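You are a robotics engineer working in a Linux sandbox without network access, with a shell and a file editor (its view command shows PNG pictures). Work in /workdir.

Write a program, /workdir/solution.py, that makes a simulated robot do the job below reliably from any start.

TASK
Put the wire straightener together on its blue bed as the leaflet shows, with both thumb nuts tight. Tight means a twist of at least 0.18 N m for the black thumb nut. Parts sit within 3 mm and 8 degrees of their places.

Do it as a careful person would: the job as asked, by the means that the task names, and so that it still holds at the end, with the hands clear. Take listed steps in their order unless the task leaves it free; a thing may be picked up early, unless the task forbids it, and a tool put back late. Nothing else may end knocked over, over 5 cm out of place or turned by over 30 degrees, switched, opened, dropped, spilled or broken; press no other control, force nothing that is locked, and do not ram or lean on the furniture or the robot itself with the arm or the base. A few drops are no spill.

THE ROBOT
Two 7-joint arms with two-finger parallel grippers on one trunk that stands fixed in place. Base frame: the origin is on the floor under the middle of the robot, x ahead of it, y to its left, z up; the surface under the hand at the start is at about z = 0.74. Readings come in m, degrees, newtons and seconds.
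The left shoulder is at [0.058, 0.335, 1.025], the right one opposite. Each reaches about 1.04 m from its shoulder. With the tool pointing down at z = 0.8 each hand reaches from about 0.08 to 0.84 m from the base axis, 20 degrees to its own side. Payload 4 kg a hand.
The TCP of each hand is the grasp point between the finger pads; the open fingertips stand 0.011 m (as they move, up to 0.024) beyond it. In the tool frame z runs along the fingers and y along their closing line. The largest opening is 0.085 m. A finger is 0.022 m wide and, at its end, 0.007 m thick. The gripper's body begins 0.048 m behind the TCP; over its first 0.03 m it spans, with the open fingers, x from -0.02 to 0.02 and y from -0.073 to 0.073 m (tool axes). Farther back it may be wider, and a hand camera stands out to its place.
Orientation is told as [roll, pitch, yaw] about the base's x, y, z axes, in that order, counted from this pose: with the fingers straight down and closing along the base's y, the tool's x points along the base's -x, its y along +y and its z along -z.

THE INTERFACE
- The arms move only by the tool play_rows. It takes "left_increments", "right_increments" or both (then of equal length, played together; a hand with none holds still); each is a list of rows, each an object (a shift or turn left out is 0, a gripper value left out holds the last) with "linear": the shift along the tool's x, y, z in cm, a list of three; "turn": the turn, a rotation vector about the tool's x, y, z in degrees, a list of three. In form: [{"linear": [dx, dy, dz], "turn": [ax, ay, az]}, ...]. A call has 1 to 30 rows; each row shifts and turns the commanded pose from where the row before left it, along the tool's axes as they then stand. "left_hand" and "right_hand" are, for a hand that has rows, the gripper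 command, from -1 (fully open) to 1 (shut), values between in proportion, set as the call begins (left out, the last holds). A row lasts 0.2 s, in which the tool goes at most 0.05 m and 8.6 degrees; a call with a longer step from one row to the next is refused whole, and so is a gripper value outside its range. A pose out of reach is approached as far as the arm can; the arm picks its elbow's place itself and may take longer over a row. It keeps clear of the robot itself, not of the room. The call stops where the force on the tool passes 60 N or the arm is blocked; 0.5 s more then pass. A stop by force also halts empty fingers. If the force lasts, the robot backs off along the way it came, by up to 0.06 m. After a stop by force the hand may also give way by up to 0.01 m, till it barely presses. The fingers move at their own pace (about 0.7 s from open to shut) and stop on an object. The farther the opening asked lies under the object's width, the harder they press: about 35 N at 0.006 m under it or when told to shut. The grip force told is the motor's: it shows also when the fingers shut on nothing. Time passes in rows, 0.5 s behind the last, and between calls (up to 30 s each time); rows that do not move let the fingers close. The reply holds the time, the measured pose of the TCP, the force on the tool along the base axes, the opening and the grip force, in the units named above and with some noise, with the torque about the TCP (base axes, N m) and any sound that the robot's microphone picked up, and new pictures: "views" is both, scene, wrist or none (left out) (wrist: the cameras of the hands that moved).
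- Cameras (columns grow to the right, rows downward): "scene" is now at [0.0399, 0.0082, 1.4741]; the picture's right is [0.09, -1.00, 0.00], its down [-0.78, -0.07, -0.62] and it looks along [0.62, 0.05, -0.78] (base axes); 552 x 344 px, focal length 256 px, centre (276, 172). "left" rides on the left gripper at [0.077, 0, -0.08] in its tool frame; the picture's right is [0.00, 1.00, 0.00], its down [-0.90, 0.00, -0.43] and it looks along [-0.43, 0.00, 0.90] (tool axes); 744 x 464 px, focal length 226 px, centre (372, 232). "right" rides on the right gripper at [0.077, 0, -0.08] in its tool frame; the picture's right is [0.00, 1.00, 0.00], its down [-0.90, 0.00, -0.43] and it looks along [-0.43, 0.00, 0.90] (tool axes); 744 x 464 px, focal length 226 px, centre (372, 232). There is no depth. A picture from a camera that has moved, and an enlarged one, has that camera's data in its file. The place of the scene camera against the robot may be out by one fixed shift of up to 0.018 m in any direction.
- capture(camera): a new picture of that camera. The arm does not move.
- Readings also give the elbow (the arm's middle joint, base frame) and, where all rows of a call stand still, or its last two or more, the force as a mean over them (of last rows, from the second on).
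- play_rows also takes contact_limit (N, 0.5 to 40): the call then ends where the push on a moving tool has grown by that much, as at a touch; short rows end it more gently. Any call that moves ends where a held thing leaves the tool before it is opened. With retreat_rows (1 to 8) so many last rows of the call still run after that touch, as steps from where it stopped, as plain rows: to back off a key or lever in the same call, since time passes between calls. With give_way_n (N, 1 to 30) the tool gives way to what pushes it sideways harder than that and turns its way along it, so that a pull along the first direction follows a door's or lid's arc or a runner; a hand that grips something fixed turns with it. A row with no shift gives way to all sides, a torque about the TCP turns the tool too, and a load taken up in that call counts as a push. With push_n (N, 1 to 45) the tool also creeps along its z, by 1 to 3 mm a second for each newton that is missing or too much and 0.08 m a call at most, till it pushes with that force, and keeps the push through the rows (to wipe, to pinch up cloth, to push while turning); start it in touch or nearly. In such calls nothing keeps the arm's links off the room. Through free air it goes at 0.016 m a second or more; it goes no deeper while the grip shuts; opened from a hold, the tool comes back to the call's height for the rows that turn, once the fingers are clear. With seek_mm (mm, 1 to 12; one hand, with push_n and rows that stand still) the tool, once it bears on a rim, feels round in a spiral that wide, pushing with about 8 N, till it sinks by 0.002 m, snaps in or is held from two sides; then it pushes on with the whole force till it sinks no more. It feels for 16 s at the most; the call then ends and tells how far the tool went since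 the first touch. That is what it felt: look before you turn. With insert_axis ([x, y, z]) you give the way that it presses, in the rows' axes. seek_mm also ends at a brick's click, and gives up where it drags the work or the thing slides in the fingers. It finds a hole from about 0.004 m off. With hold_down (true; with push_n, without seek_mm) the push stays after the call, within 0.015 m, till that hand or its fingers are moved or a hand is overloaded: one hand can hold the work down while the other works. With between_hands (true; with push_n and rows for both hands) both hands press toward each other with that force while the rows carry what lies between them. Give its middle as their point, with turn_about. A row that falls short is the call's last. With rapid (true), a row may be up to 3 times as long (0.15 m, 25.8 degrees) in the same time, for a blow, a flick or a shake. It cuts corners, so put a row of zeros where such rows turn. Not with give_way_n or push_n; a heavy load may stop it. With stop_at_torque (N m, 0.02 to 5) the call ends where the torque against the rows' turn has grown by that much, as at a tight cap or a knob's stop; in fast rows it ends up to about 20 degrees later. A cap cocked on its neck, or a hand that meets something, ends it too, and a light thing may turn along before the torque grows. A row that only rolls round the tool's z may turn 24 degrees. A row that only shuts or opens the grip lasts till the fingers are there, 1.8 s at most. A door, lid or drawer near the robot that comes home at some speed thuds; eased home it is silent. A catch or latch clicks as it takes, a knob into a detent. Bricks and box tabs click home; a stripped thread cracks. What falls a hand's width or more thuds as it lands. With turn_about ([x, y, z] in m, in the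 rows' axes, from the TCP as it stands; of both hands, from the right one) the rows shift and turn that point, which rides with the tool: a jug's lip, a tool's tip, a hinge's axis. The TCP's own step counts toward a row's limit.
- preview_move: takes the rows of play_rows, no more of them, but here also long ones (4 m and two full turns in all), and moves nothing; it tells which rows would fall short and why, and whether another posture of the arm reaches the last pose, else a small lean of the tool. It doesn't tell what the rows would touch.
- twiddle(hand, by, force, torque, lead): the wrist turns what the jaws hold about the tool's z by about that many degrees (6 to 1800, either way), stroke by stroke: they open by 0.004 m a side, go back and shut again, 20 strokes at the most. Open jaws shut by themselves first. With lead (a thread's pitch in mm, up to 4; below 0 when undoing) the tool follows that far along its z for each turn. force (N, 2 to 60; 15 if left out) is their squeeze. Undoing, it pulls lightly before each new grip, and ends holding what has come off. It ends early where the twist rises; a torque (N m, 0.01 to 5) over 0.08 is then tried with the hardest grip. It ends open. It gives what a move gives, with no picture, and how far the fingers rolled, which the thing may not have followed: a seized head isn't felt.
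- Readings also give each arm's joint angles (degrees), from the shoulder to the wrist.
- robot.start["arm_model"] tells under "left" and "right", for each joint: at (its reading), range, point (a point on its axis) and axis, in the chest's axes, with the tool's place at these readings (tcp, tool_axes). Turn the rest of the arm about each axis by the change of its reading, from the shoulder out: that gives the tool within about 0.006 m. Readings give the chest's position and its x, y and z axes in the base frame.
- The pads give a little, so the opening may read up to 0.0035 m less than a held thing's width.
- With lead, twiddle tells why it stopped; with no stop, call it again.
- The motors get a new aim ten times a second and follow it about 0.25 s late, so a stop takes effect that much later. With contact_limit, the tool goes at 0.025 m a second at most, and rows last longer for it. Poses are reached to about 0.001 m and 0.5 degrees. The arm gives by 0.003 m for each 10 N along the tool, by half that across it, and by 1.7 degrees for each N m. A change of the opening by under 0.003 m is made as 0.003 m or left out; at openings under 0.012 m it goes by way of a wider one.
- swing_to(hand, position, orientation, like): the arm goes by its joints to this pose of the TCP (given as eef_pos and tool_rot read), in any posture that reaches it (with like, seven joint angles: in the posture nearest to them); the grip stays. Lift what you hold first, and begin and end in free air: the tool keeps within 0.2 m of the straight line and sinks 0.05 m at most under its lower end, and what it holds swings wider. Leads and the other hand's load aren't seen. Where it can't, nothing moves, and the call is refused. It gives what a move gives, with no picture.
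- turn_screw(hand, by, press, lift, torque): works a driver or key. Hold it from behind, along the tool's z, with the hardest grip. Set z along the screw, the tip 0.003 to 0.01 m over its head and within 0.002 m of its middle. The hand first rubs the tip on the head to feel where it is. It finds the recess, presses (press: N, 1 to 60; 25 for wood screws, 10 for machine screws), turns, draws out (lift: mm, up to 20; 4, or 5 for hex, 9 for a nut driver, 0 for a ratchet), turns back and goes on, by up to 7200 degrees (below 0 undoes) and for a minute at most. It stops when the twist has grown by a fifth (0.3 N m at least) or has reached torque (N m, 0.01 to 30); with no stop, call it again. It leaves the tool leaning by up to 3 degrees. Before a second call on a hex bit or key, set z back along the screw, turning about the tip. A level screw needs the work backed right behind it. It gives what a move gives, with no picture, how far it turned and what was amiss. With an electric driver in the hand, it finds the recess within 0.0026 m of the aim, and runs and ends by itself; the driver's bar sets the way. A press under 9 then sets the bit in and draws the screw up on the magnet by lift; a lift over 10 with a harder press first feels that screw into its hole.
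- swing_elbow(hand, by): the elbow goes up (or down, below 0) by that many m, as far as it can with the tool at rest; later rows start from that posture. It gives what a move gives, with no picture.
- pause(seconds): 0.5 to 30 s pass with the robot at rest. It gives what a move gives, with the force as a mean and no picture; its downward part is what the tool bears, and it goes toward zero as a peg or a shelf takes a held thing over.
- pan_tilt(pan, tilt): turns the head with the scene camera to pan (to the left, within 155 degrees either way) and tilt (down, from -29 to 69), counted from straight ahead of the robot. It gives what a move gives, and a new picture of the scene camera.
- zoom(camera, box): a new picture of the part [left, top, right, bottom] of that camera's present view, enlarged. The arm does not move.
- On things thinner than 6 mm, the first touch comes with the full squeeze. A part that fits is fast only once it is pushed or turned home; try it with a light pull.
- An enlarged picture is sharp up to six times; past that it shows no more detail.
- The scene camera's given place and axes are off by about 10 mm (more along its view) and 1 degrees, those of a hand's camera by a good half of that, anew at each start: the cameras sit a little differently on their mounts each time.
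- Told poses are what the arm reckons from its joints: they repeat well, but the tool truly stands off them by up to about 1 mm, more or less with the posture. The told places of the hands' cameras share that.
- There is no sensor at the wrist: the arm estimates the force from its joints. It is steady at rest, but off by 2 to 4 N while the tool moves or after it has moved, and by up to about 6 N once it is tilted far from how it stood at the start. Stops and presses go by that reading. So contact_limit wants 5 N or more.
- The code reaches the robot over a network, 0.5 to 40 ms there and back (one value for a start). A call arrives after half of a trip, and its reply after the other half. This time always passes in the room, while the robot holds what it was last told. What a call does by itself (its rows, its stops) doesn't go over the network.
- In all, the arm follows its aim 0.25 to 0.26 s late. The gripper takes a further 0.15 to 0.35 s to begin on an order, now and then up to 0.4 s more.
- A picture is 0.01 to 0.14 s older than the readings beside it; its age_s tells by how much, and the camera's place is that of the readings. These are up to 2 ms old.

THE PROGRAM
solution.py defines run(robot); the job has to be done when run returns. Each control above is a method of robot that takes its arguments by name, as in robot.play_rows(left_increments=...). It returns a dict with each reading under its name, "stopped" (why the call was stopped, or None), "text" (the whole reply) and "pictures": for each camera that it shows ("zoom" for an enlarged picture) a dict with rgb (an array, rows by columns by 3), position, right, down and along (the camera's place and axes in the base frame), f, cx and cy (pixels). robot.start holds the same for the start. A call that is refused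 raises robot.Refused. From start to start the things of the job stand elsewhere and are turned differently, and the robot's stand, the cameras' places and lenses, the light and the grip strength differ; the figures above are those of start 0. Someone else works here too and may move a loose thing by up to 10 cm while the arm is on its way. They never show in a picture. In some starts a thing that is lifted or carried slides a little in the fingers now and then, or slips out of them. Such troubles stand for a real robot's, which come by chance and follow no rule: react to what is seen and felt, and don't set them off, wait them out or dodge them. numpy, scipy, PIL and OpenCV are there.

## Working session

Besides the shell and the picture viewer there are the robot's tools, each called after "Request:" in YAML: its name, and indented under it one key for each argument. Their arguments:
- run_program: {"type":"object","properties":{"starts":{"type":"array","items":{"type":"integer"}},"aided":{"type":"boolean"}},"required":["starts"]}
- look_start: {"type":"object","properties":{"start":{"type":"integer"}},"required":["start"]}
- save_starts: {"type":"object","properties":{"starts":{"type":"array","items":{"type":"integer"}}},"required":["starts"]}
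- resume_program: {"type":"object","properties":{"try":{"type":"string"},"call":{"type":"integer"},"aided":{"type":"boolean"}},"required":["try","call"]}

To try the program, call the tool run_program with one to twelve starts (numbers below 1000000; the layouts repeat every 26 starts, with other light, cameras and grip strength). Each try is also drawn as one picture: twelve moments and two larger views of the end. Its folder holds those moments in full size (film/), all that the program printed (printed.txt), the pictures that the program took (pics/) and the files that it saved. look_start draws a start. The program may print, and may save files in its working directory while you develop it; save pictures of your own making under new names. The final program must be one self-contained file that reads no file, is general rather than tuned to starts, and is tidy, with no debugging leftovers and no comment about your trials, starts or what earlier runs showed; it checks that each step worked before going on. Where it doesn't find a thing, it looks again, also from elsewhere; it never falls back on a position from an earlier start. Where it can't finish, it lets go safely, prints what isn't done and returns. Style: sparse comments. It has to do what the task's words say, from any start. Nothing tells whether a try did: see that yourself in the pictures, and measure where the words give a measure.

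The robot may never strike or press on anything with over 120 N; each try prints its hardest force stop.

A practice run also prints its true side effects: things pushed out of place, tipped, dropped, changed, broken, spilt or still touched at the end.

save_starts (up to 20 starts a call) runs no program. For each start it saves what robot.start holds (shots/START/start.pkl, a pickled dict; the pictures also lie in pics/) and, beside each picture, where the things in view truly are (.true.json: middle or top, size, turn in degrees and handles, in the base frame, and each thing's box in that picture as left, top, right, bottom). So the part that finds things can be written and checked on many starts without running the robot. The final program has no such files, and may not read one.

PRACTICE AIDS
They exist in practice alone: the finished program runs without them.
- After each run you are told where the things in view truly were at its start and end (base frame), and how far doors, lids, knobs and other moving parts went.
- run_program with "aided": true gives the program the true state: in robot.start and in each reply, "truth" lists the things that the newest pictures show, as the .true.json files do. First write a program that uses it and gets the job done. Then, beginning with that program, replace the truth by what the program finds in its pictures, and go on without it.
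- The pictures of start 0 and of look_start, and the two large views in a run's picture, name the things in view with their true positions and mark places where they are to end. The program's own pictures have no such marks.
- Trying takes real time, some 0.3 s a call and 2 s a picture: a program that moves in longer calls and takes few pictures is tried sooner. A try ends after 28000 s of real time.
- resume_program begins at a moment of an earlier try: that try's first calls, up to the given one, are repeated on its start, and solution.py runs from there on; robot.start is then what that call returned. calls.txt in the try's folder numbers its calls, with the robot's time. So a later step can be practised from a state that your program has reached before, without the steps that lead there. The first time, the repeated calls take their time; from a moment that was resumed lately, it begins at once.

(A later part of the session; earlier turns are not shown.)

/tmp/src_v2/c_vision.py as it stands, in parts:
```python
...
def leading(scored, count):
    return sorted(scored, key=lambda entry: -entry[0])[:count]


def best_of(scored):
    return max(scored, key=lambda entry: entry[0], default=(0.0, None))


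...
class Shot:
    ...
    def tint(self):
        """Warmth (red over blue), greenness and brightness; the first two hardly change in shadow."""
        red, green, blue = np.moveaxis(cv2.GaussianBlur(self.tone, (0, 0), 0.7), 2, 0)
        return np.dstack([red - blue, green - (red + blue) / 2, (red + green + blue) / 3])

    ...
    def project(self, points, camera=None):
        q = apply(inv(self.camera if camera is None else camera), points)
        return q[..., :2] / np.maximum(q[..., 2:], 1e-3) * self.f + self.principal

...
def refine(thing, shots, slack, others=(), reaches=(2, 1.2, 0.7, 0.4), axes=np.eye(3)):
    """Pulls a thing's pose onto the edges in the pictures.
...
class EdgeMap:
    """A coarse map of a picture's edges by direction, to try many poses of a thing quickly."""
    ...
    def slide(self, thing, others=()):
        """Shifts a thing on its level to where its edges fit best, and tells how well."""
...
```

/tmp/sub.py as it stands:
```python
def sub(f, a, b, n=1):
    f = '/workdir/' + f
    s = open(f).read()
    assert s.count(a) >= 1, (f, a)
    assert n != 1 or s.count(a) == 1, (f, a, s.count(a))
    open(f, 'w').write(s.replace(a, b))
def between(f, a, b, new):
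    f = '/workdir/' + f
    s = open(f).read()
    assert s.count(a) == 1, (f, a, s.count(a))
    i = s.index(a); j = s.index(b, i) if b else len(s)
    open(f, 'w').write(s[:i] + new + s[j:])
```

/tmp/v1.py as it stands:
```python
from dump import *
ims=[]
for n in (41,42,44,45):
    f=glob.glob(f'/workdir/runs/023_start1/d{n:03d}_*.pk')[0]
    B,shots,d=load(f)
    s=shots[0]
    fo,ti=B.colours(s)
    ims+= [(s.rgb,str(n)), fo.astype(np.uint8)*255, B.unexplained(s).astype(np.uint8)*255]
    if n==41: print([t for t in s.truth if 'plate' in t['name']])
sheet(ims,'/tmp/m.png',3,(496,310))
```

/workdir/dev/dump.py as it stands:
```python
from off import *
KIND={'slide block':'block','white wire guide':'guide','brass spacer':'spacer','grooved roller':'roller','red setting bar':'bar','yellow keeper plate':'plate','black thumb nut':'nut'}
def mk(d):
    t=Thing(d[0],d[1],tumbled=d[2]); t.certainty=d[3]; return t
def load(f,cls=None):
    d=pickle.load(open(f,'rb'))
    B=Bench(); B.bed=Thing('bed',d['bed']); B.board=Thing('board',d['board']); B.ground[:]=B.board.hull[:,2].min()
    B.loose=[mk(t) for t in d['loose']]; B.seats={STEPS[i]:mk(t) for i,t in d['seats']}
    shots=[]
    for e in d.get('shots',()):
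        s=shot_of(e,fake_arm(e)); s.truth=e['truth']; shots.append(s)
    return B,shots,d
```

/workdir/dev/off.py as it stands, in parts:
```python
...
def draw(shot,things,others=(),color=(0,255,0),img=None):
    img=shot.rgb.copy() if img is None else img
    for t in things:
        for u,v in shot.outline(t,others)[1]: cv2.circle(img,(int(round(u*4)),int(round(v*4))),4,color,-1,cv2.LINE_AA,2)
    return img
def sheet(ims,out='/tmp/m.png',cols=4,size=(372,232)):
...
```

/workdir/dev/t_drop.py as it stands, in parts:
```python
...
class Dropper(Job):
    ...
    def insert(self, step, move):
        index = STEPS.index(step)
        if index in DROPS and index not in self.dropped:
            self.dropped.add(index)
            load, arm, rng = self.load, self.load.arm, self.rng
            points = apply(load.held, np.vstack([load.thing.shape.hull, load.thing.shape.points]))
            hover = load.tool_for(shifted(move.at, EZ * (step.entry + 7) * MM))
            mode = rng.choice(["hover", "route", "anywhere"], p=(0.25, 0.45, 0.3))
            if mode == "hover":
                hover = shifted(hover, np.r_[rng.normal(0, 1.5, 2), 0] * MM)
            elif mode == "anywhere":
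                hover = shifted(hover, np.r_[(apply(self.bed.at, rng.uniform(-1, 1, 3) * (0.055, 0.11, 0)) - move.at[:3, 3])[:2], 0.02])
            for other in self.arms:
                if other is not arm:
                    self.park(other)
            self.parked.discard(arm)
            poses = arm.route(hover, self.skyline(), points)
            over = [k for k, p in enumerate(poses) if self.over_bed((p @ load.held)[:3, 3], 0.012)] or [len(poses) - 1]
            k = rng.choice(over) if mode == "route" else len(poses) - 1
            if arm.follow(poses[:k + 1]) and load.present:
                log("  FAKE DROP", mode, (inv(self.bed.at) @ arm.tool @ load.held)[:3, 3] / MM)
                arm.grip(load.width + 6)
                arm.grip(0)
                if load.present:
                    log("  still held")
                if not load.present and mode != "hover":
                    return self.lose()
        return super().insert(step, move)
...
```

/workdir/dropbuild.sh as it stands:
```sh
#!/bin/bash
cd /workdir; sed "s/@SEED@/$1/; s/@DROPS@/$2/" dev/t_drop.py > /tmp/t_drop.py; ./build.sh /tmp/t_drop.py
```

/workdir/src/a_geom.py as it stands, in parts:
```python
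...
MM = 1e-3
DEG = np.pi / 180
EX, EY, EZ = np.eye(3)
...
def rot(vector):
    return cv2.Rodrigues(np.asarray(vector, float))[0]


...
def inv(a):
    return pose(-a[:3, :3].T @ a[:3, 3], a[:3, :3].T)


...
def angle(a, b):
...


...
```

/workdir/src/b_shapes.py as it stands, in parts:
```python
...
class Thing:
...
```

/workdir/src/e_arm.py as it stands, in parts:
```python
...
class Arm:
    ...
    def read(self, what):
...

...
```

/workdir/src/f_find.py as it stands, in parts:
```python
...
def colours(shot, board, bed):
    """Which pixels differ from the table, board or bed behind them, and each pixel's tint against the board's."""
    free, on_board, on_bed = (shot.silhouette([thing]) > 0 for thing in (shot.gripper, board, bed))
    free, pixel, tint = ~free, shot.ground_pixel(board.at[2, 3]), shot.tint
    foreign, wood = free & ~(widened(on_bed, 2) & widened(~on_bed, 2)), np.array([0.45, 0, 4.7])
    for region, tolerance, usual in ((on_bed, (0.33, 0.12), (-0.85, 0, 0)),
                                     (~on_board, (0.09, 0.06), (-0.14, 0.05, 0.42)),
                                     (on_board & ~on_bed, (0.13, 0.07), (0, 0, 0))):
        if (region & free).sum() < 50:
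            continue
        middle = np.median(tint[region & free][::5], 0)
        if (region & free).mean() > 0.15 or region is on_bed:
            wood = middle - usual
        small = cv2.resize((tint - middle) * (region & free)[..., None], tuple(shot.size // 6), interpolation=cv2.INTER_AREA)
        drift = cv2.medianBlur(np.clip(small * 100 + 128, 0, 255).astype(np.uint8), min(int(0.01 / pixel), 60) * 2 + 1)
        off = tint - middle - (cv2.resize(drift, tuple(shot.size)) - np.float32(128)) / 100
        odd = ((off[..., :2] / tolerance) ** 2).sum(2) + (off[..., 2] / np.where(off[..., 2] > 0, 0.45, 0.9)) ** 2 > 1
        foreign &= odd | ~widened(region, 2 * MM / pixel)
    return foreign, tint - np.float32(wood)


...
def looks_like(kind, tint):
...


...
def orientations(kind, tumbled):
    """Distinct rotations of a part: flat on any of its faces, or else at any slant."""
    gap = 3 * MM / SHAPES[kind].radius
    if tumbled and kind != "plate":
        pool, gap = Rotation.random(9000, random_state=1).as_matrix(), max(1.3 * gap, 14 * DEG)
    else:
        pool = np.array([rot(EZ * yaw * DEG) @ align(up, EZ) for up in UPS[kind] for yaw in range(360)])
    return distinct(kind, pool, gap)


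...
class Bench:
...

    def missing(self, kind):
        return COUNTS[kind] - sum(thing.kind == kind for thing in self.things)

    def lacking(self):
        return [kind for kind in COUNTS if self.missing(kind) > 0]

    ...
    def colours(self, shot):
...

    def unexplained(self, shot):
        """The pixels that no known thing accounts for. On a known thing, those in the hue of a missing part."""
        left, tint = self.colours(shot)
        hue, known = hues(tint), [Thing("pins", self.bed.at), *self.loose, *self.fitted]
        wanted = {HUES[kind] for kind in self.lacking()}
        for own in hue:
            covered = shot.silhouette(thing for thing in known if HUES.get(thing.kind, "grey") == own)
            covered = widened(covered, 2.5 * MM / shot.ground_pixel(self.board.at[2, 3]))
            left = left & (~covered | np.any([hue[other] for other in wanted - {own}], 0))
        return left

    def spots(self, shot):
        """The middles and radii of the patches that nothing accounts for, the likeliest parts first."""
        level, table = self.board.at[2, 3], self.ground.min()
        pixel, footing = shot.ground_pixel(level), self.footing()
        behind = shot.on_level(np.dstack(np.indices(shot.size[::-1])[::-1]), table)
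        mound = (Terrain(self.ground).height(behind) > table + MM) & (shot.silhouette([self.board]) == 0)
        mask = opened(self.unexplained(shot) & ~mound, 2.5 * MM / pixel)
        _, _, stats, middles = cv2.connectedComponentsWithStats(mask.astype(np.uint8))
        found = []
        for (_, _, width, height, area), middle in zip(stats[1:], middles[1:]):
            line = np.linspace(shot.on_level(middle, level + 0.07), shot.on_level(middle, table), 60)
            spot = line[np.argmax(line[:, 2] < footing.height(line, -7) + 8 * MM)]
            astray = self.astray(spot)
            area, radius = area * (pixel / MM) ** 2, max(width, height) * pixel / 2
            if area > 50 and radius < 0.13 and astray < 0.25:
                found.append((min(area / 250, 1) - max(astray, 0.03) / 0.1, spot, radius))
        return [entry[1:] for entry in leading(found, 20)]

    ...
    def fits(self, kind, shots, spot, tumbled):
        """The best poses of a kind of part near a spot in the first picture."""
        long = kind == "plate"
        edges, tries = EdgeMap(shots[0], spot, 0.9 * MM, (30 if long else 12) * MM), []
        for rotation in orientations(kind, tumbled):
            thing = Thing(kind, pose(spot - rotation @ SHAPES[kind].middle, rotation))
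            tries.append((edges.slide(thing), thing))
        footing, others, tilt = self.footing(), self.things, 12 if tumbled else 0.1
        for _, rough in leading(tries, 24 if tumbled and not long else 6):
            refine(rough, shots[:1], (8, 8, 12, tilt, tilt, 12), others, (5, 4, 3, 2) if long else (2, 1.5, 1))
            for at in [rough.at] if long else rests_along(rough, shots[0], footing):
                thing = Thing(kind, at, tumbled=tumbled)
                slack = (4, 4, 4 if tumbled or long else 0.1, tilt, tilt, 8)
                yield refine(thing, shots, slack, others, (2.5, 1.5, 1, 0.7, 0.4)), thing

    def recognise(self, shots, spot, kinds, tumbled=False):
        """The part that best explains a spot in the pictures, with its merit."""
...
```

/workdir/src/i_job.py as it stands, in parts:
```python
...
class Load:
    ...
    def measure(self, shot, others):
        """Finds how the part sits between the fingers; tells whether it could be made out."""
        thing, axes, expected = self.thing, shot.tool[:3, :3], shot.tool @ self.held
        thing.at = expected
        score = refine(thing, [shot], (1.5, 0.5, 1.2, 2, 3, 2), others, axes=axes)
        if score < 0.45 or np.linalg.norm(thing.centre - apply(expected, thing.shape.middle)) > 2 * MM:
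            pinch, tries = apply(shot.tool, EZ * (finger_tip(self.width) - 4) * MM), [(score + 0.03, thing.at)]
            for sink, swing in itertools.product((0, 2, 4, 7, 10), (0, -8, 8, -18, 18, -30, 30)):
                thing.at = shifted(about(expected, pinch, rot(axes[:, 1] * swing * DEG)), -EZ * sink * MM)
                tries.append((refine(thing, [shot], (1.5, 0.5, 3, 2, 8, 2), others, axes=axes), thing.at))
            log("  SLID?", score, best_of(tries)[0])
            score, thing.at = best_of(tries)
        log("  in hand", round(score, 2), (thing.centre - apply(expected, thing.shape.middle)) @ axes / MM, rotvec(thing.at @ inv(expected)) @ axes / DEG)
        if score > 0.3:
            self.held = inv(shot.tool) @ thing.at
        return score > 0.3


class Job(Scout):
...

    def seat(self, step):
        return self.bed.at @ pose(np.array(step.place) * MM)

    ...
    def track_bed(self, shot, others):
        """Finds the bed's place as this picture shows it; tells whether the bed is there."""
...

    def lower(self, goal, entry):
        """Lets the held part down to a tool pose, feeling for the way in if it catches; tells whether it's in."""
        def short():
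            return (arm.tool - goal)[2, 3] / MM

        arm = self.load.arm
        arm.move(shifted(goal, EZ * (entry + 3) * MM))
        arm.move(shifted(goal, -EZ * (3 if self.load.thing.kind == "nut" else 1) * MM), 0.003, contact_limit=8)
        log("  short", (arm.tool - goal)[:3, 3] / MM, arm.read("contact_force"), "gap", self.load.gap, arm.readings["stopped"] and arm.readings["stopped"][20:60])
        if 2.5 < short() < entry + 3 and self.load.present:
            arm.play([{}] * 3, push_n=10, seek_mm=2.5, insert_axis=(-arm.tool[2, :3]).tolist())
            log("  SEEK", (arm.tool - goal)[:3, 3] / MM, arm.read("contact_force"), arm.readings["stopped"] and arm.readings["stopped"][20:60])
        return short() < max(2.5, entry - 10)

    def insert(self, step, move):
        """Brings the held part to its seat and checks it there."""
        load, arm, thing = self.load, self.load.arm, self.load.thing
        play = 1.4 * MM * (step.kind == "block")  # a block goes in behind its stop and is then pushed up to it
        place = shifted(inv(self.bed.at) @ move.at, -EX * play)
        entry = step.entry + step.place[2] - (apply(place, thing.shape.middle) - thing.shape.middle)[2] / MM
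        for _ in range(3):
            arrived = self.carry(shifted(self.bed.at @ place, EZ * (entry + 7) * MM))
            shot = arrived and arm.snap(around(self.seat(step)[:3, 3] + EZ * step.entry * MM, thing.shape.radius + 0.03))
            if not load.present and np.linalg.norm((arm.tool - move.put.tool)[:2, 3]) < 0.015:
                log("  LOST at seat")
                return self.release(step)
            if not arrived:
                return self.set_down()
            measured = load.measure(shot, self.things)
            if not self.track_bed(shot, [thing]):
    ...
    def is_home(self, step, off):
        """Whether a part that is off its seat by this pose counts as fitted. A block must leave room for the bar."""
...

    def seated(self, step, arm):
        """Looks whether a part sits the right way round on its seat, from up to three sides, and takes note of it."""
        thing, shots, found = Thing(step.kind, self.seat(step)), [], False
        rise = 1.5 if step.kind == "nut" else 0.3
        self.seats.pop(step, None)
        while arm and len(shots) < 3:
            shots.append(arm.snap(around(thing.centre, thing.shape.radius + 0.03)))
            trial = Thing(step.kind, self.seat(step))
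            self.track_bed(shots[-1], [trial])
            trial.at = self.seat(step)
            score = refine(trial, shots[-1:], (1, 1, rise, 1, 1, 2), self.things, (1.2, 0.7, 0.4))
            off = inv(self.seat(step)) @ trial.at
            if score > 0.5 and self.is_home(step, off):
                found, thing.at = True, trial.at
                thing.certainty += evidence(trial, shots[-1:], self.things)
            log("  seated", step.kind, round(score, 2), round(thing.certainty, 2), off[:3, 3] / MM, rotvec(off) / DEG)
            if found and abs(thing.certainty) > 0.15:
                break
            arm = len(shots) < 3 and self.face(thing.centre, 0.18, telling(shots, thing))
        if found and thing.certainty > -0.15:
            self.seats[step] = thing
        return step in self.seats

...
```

View /tmp/m.png

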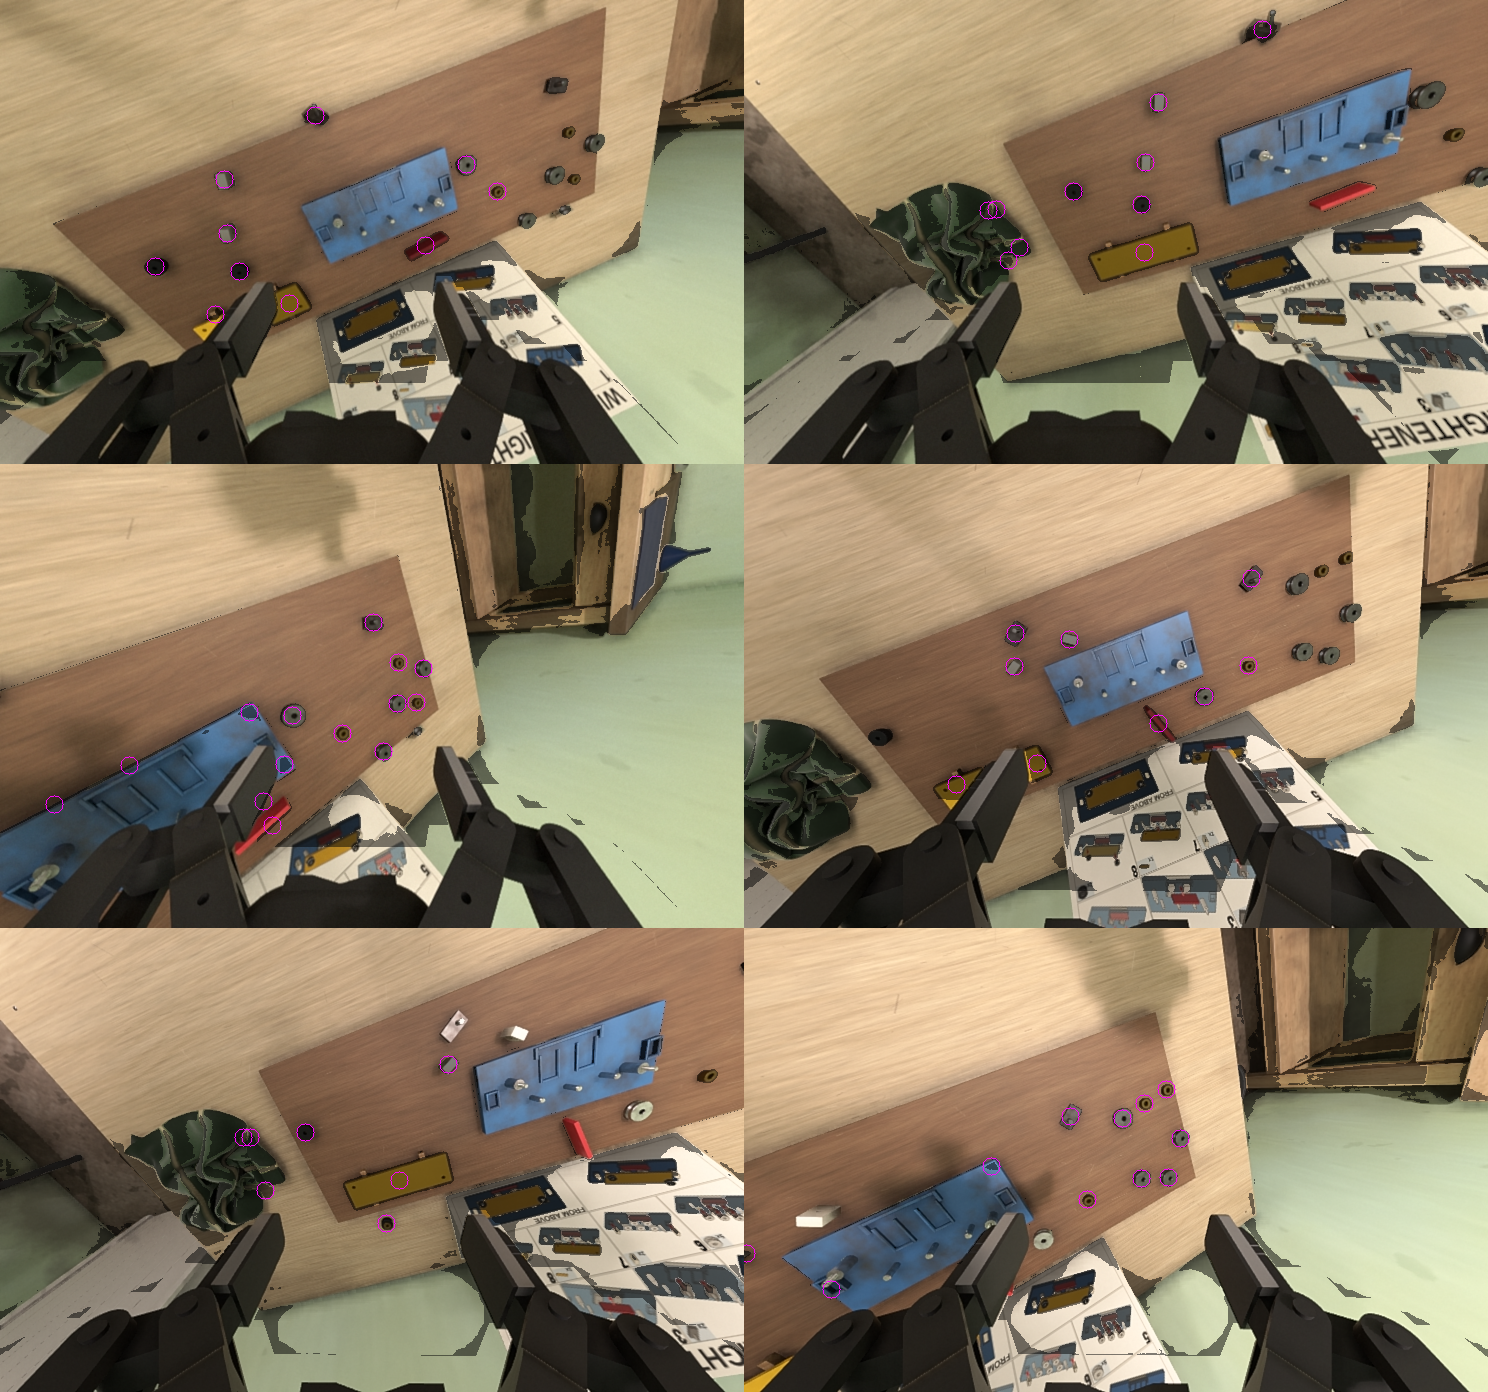

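```bash
cd /workdir/dev && echo $PYTHONPATH; cat > /tmp/py <<'E'
#!/bin/bash
PYTHONPATH=/workdir/dev:$PYTHONPATH exec python3 "$@"
E
chmod +x /tmp/py; /tmp/py /tmp/v1.py
```

```text
[{'name': 'yellow keeper plate', 'centre': [0.677, 0.055, 0.81], 'size': [0.188, 0.056, 0.006], 'yaw': -91.0, 'tilt': 10, 'foot_top_z': [0.791, 0.829]}]
```

View /tmp/m.png

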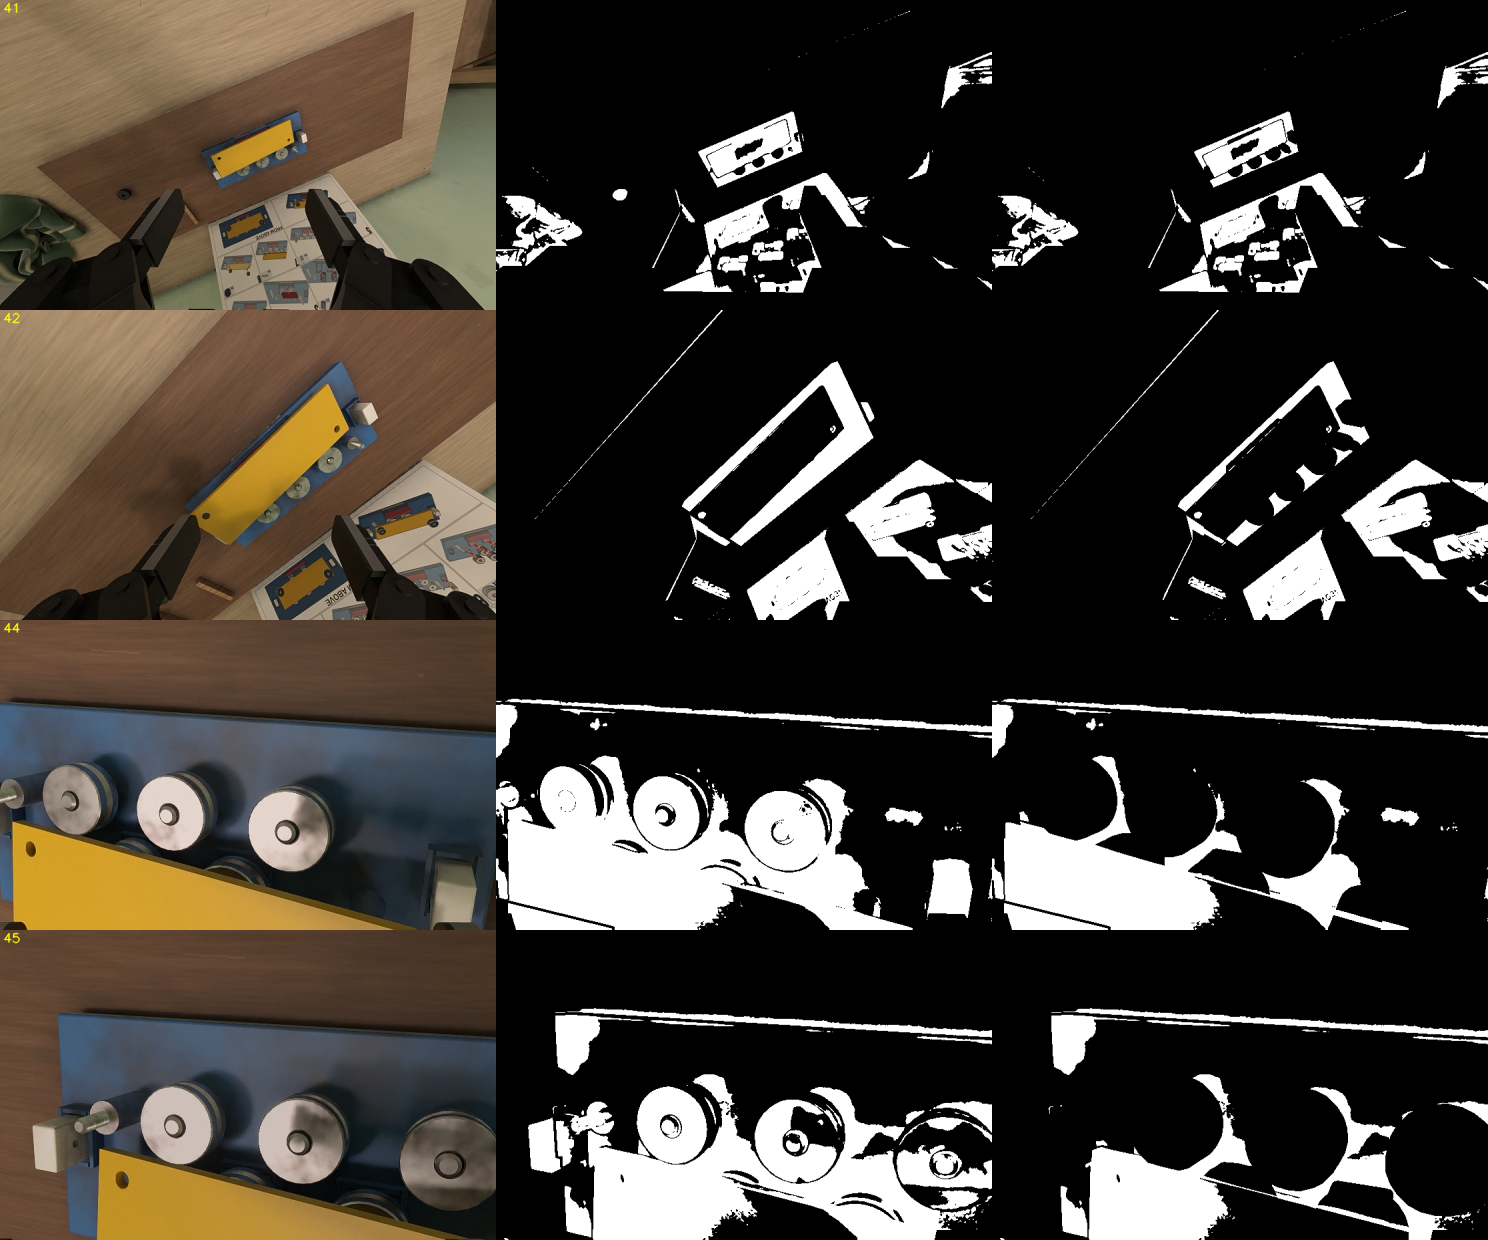

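```bash
cd /workdir/dev && cat > /tmp/v2.py <<'E'
from dump import *
f=glob.glob(f'/workdir/runs/023_start1/d044_*.pk')[0]
B,shots,d=load(f); s=shots[0]
k=744/496
for name,(u,v) in dict(bed=(400,770-620),sh1=(130,770-620),sh2=(330,880-620),sh3=(210,845-620),grey=(405,818-620),wood=(200,660-620),rol=(170,790-620),plate=(100,880-620),rolside=(112,800-620)).items():
    u,v=int(u*k),int(v*k); print(name,s.rgb[v-2:v+3,u-2:u+3].mean((0,1)).round(), s.tint[v,u].round(2))
E
/tmp/py /tmp/v2.py; cat data.py e4.py; ls /workdir/shots 2>/dev/null | tr '\n' ' '
```

```text
bed [63. 76. 90.] [-0.29  0.01  4.52]
sh1 [46. 57. 69.] [-0.32  0.    4.29]
sh2 [16. 20. 19.] [-0.11  0.08  3.53]
sh3 [15. 17. 17.] [-0.07  0.03  3.47]
grey [27. 41. 49.] [-0.41  0.09  3.99]
wood [107.  78.  57.] [ 0.52 -0.01  4.55]
rol [228. 212. 205.] [ 0.1  -0.02  5.44]
plate [212. 161.  40.] [1.4  0.44 4.88]
rolside [62. 64. 59.] [0.03 0.04 4.37]
from off import *
RUNS=sorted(glob.glob('/workdir/runs/01[123]_start*/log.pk'))
KIND={'slide block':'block','white wire guide':'guide','brass spacer':'spacer','grooved roller':'roller','red setting bar':'bar','yellow keeper plate':'plate','black thumb nut':'nut'}
def scenes(only=None):
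    for f in RUNS:
        n=int(f.split('start')[1].split('/')[0])
        if only is not None and n not in only: continue
        log,arms=load_log(f); truth=log[-1]['things']
        bed=Thing('bed',[e['bed'] for e in log if e['tag']=='mount'][-1])
        yield n,log,truth,bed
from data import *
import time
only=tuple(map(int,sys.argv[1:])) or None
ims=[]
for n,log,truth,bed in scenes(only):
    W=[e['shot'] for e in log if e['tag']=='wide']; Z=[e['shot'] for e in log if e['tag']=='zoom']
    B=Bench(); B.bed=bed; B.board=Thing('board',shifted(bed.at,-EZ*.0175)); refine(B.board,W,(30,30,0.05,0.02,0.02,2),reaches=(15,8,4,2,1))
    B.ground=map_ground(W,B.board); truth=[t for t in truth if t['name'] in KIND]
    C=np.array([t['centre'] for t in truth]); t0=time.time(); rep=[]; good=[]
    for w in W:
        im=w.rgb.copy(); im[B.unexplained(w)]//=2
        for spot,_ in B.spots(w):
            if np.linalg.norm((spot-w.eye)[:2])>0.36: continue
            cv2.circle(im,tuple(int(v) for v in w.project(spot)),9,(255,0,255),1)
            zs=[z for z in Z if np.allclose(z.told,w.told,atol=2e-3) and z.frames(spot+0.025*np.array([[1,1,0],[-1,-1,0],[1,-1,0],[-1,1,0]])).all()]
            k=np.linalg.norm(C-spot,axis=1).argmin() if len(C) else None
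            near=k is not None and np.linalg.norm(C[k]-spot)<0.025
            if not zs:
                if not near: rep.append(f'?{spot[:2].round(2)}')
                continue
            if any(np.linalg.norm(t.centre-spot)<0.015 for t in B.loose): continue
            m,th=B.recognise(zs[:1],spot,B.lacking())
            ok=near and th is not None and KIND[truth[k]['name']]==th.kind and np.linalg.norm(C[k]-th.centre)<0.004 and abs(angle(th.at[:3,2],EZ)/DEG-truth[k]['tilt'])%(180 if th.kind in('spacer','roller','bar') else 360)<5
            if ok: good.append((th.kind,round(m,2))); B.loose.append(th)
            else: rep.append(f"\n   {'WRONG' if near else 'false'} {spot[:2].round(3)}  {th and th.kind} m{m:.2f} " + (f"true {truth[k]['name']} {truth[k]['tilt']} err {th and ((th.centre-C[k])*1000).round(0)}" if near else ''))
        ims.append(im)
    print(n,len(good),'of',len(C),round(time.time()-t0),'s low:',[(k,float(m)) for k,m in good if m<.45],*rep)
sheet(ims[:6],cols=2,size=(744,464))
0 1 10 11 12 2 3 4 5 6 7 8 9 
```

```bash
cd /workdir && ls dev; ls -t dev/t_*.py | head -3 | tail -2 | xargs head -60; ls runs; head -c 1500 runs/017_start12/calls.txt; wc -l runs/017_start*/calls.txt
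```

```text
ba.py
ba5.npy
base0.py
bed.pk
chroma.py
data.py
dump.py
e1.py
e10.py
e11.py
e2.py
e3.py
e4.py
e5.py
e6.py
e7.py
e8.py
e9.py
fitlib.py
lg.sh
mL.npy
mbed.py
mgrip.py
mont.py
mparts.py
off.py
ortho.py
t_data.py
t_drop.py
t_elbow.py
t_look.py
t_mech.py
t_seek.py
t_servo.py
t_survey.py
t_torque.py
t_torque2.py
util.py
xsec.py
==> dev/t_elbow.py <==


def swivel(arm):
    t = arm.tool
    line = unit(t[:3, 3] - HAND * t[:3, 2] - arm.shoulder)
    out = unit(np.cross(EZ, line)); up = np.cross(line, out)
    e = np.array(arm.read("elbow")) - arm.shoulder
    return np.arctan2(arm.side * e @ out, e @ up) / DEG


def run(robot):
    job = Job(robot)
    job.ground[:] = 0.80
    rng = np.random.default_rng(3)
    def rep(arm, tag, goal=None):
        pr = arm.posture(arm.tool[None])
        print(arm.name, tag, "sw", round(swivel(arm)), "roll", round(arm.roll / DEG), "pred", round(pr[2][0] / DEG), "spare", round(pr[0][0], 3), np.round(arm.tool[:3, 3], 2), "lean", round(angle(arm.tool[:3, 2], -EZ) / DEG), "miss", None if goal is None else (round(np.linalg.norm((arm.tool - goal)[:3, 3]) / MM), round(turn_between(arm.tool, goal) / DEG)), arm.read("joint angles"), arm.readings["time"])
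    for arm in job.arms:
        like = arm.read("joint angles")
        rep(arm, "start")
        for k in range(40):
            target = np.array([rng.uniform(0.45, 0.8), arm.side * rng.uniform(-0.1, 0.45), 0.79])
            noise = rng.random(len(attitudes())) * 6
            cost, tool = arm.vantage(target, rng.uniform(0.18, 0.3), job.skyline(), lambda tools, rays: noise)
            job.go(arm, tool)
            rep(arm, k, tool)
            if not -10 < swivel(arm) < 80:
                if rng.random() < 0.5:
                    r = arm.call("swing_elbow", hand=arm.name, by=0.3); rep(arm, "  up " + str(r["stopped"]), tool)
                else:
                    try:
                        r = arm.call("swing_to", hand=arm.name, position=arm.read("eef_pos"), orientation=arm.read("tool_rot"), like=[*like[:6], arm.read("joint angles")[6] * 0.7]); rep(arm, "  swing " + str(r["stopped"]), tool)
                    except robot.Refused as e:
                        print("refused", e)

==> dev/t_torque2.py <==


def run(robot):
    R = dict(robot.start)
    arm = Arm.__new__(Arm); arm.robot, arm.name, arm.readings = robot, "right", R; arm.aim = arm.tool
    def nut():
        r = robot.capture(camera="right")
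        return [(t["centre"][2], t["yaw"]) for t in r["truth"] if "nut" in t["name"] and t["centre"][2] > 0.8]
    def rep(tag, r):
        print(tag, round(spin_of(arm.tool) / DEG, 1), arm.read("wrist_torque")[2], arm.opening, arm.read("grasp_force"), (r["stopped"] or "")[:40], r.get("fingers rolled"), r.get("strokes"), r.get("heard"), nut(), R["time"])
    def turn(step, n, **o):
        return arm.call("play_rows", right_increments=[{"turn": [0, 0, step]}] * n, **o)
    rep("open", R)
    home = arm.tool
    for torque in (0.3, 0.3, 0.4, 0.5, 0.7, 1.0):
        r = arm.call("twiddle", hand="right", by=300, torque=torque, lead=1.0); rep(f"twiddle {torque}", r)
        arm.grip(40); arm.aim = arm.tool; arm.move(home)
    arm.grip(0)
    for k in range(12):
        rep("slow", turn(1, 3))
    arm.grip(40); arm.aim = arm.tool; arm.move(home)
    arm.grip(0)
    for k in range(12):
        rep("back", turn(-1, 3))
    arm.grip(40)
001_start0
003_start0
004_start0
005_start0
006_start0
007_start1
008_start12
009_start38
009_start64
009_start90
010_start1
011_start11
011_start8
012_start0
012_start10
012_start2
012_start3
012_start4
012_start5
012_start6
012_start9
013_start1
013_start7
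014_start7
015_start7
016_start7
017_start0
017_start1
017_start12
017_start5
018_start12
019_start12
020_start12
021_start0
022_start1
023_start1
023_start2
1 3.7 s play_rows
2 5.6 s play_rows
3 5.6 s capture
4 14.3 s play_rows
5 14.3 s zoom
6 21.5 s play_rows
7 21.5 s zoom
8 28.0 s play_rows
9 28.0 s zoom
10 37.8 s play_rows
11 37.9 s zoom
12 47.6 s play_rows
13 51.3 s play_rows
14 51.4 s zoom
15 61.0 s play_rows
16 62.2 s play_rows
17 62.2 s zoom
18 72.7 s play_rows
19 77.0 s play_rows
20 77.0 s zoom
21 85.3 s play_rows
22 85.3 s zoom
23 95.3 s play_rows
24 97.1 s play_rows
25 97.1 s zoom
26 105.2 s play_rows
27 105.2 s zoom
28 115.3 s play_rows
29 116.0 s play_rows
30 116.1 s zoom
31 125.5 s play_rows
32 128.6 s play_rows
33 128.6 s zoom
34 135.9 s play_rows
35 135.9 s capture
36 136.9 s zoom
37 142.3 s zoom
38 145.5 s zoom
39 148.0 s zoom
40 153.8 s zoom
41 158.1 s zoom
42 160.9 s zoom
43 164.1 s zoom
44 168.0 s zoom
45 173.3 s zoom
46 179.4 s play_rows
47 179.4 s capture
48 181.2 s zoom
49 185.4 s zoom
50 188.8 s zoom
51 191.8 s zoom
52 195.9 s zoom
53 202.5 s play_rows
54 205.5 s play_rows
55 205.6 s capture
56 207.0 s zoom
57 217.5 s zoom
58 221.1 s zoom
59 243.3 s play_rows
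60 246.7 s play_rows
61 248.8 s play_rows
62 248.8 s zoom
63 250.6 s play_rows
64 252.2 s play_rows
65 254.0 s play_rows
66 255.3 s play_rows
67 259.6 s play_rows
68 259.6 s zoom
69 260.8 s play_rows
70 261.9 s play_rows
71 262.7 s play_rows
72 263.8 s play_rows
73 265.2 s play_rows
74 265.2 s zoom
75 271.0 s play_rows
76 272.2 s play_rows
77 272.2 s zoom
78 274.0 s play_rows
79 275.7 s play_rows
80 277.4 s play_rows
81 278.6 s play_rows
82 281.8 s pla  460 runs/017_start0/calls.txt
  190 runs/017_start1/calls.txt
  418 runs/017_start12/calls.txt
  413 runs/017_start5/calls.txt
 1481 total
```

```bash
cd /workdir && cp -r src /tmp/src_v3 && cat > /tmp/ed.py <<'E'
exec(open('/tmp/sub.py').read())
between('src/f_find.py','''    for region, tolerance, usual in ((on_bed''','''        drift = ''','''    for region, tolerance, usual in ((on_bed, (0.33, 0.12), (-0.85, 0, 0)),
                                     (~on_board, (0.09, 0.06), (-0.14, 0.05, 0.42)),
                                     (on_board & ~on_bed, (0.13, 0.07), (0, 0, 0))):
        bare = region & free & (tint[..., 0] < 0 if region is on_bed else tint[..., 1] < 0.28)
        if bare.sum() < 50:
            continue
        middle = np.median(tint[bare][::5], 0)
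        if bare.mean() > 0.15 or region is on_bed:
            wood = middle - usual
        small = cv2.resize((tint - middle) * bare[..., None], tuple(shot.size // 6), interpolation=cv2.INTER_AREA)
''')
sub('src/f_find.py','''    if tumbled and kind != "plate":
        pool, gap = Rotation.random(9000, random_state=1).as_matrix(), max(1.3 * gap, 14 * DEG)
''','''    if tumbled and kind == "plate":
        pool = np.array([rot(EZ * yaw * DEG) @ rot(EY * roll * DEG) for roll in range(-48, 49, 16) for yaw in range(180)])
        gap *= 2
    elif tumbled:
        pool, gap = Rotation.random(9000, random_state=1).as_matrix(), max(1.3 * gap, 14 * DEG)
''')
sub('src/f_find.py','''        """The pixels that no known thing accounts for. On a known thing, those in the hue of a missing part."""
        left, tint = self.colours(shot)
''','''        """The pixels that no known thing accounts for. On a known thing, those in the hue of a missing part."""
        left, tint = self.colours(shot)
''')
sub('src/f_find.py','''        _, _, stats, middles = cv2.connectedComponentsWithStats(mask.astype(np.uint8))
        found = []
        for (_, _, width, height, area), middle in zip(stats[1:], middles[1:]):
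''','''        _, labels, stats, middles = cv2.connectedComponentsWithStats(mask.astype(np.uint8))
        wanted = np.any([looks_like(kind, self.colours(shot)[1]) for kind in self.lacking()], 0)
        fitting, found = np.bincount(labels[wanted & mask], minlength=len(stats)), []
        for (_, _, width, height, area), middle, count in zip(stats[1:], middles[1:], fitting[1:]):
            if count < 0.25 * area:
                continue
''')
sub('src/f_find.py','''        for _, rough in leading(tries, 24 if tumbled and not long else 6):''','''        for _, rough in leading(tries, 24 if tumbled else 6):''')
sub('src/i_job.py','''    def seat(self, step):''','''    def missing(self, kind):
        return super().missing(kind) - bool(self.load and self.load.thing.kind == kind)

    def seat(self, step):''')
sub('src/i_job.py','EZ * (entry + 7) * MM','EZ * (entry + 5) * MM')
sub('dev/t_drop.py','EZ * (step.entry + 7) * MM','EZ * (step.entry + 5) * MM')
sub('src/i_job.py','if score < 0.45 or np.linalg.norm','if score < 0.72 or np.linalg.norm')
sub('src/i_job.py','[(score + 0.03, thing.at)]','[(score + 0.05, thing.at)]')
sub('src/i_job.py','''            trial = Thing(step.kind, self.seat(step))
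            self.track_bed(shots[-1], [trial])
            trial.at = self.seat(step)
            score = refine(trial, shots[-1:], (1, 1, rise, 1, 1, 2), self.things, (1.2, 0.7, 0.4))
            off = inv(self.seat(step)) @ trial.at
            if score > 0.5 and self.is_home(step, off):''','''            self.track_bed(shots[-1], [thing])
            trials = [Thing(step.kind, self.seat(step)) for _ in range(2)]
            EdgeMap(shots[-1], thing.centre, 0.7 * MM, 8 * MM).slide(trials[1], self.things)
            slack = (1, 1, 1.5 if step.kind == "nut" else 0.3, 1, 1, 2)
            score, trial = best_of((refine(t, shots[-1:], slack, self.things, (1.2, 0.7, 0.4)), t) for t in trials)
            off = inv(self.seat(step)) @ trial.at
            if score > 0.55 and self.is_home(step, off):''')
sub('src/i_job.py','''        rise = 1.5 if step.kind == "nut" else 0.3
''','')
sub('src/i_job.py','2.5 < short() < entry + 3 and','2.5 < short() < entry + 4 and')
E
python3 /tmp/ed.py; cat > /tmp/v3.py <<'E'
from dump import *
import time
ims=[]
for n in (41,42,44,45):
    f=glob.glob(f'/workdir/runs/023_start1/d{n:03d}_*.pk')[0]
    B,shots,d=load(f)
    s=shots[0]
    fo,ti=B.colours(s)
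    sp=B.spots(s); print(n,B.lacking(),[(a.round(3),round(r,3)) for a,r in sp])
    im=s.rgb.copy()
    for a,r in sp: cv2.circle(im,tuple(int(v) for v in s.project(a)),9,(255,0,255),2)
    if n<43:
      for tb in (False,True):
        t0=time.time(); m,t=B.recognise([s],sp[0][0],['plate'],tb); print(m,t and (t.centre,angle(t.at[:3,2],EZ)/DEG),time.time()-t0)
      if t: draw(s,[t],img=im)
    ims+= [(im,str(n)), fo.astype(np.uint8)*255, B.unexplained(s).astype(np.uint8)*255]
sheet(ims,'/tmp/m.png',3,(496,310))
E
/tmp/py /tmp/v3.py
```

```text
41 ['plate'] [(array([0.688, 0.053, 0.783]), np.float64(0.111))]
0.6884080332056652 (array([0.68187404, 0.05280788, 0.79989001]), np.float64(0.023694900195953467)) 1.294086217880249
0.710483463547563 (array([0.6833086 , 0.05107055, 0.79531585]), np.float64(32.49450582830312)) 2.6214680671691895
42 ['plate'] [(array([0.687, 0.058, 0.783]), np.float64(0.105)), (array([ 0.703, -0.079,  0.765]), np.float64(0.024))]
0.432376335843724 (array([0.68366463, 0.05585921, 0.79160134]), np.float64(0.018998313245159628)) 1.0620667934417725
0.32354605991082774 (array([0.6801345 , 0.0604241 , 0.78357133]), np.float64(3.524132736398164)) 2.535403251647949
44 ['plate'] [(array([0.693, 0.   , 0.783]), np.float64(0.024)), (array([0.637, 0.16 , 0.765]), np.float64(0.021)), (array([0.691, 0.083, 0.807]), np.float64(0.054))]
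45 ['plate'] [(array([0.683, 0.126, 0.783]), np.float64(0.033)), (array([0.69 , 0.06 , 0.783]), np.float64(0.014))]
```

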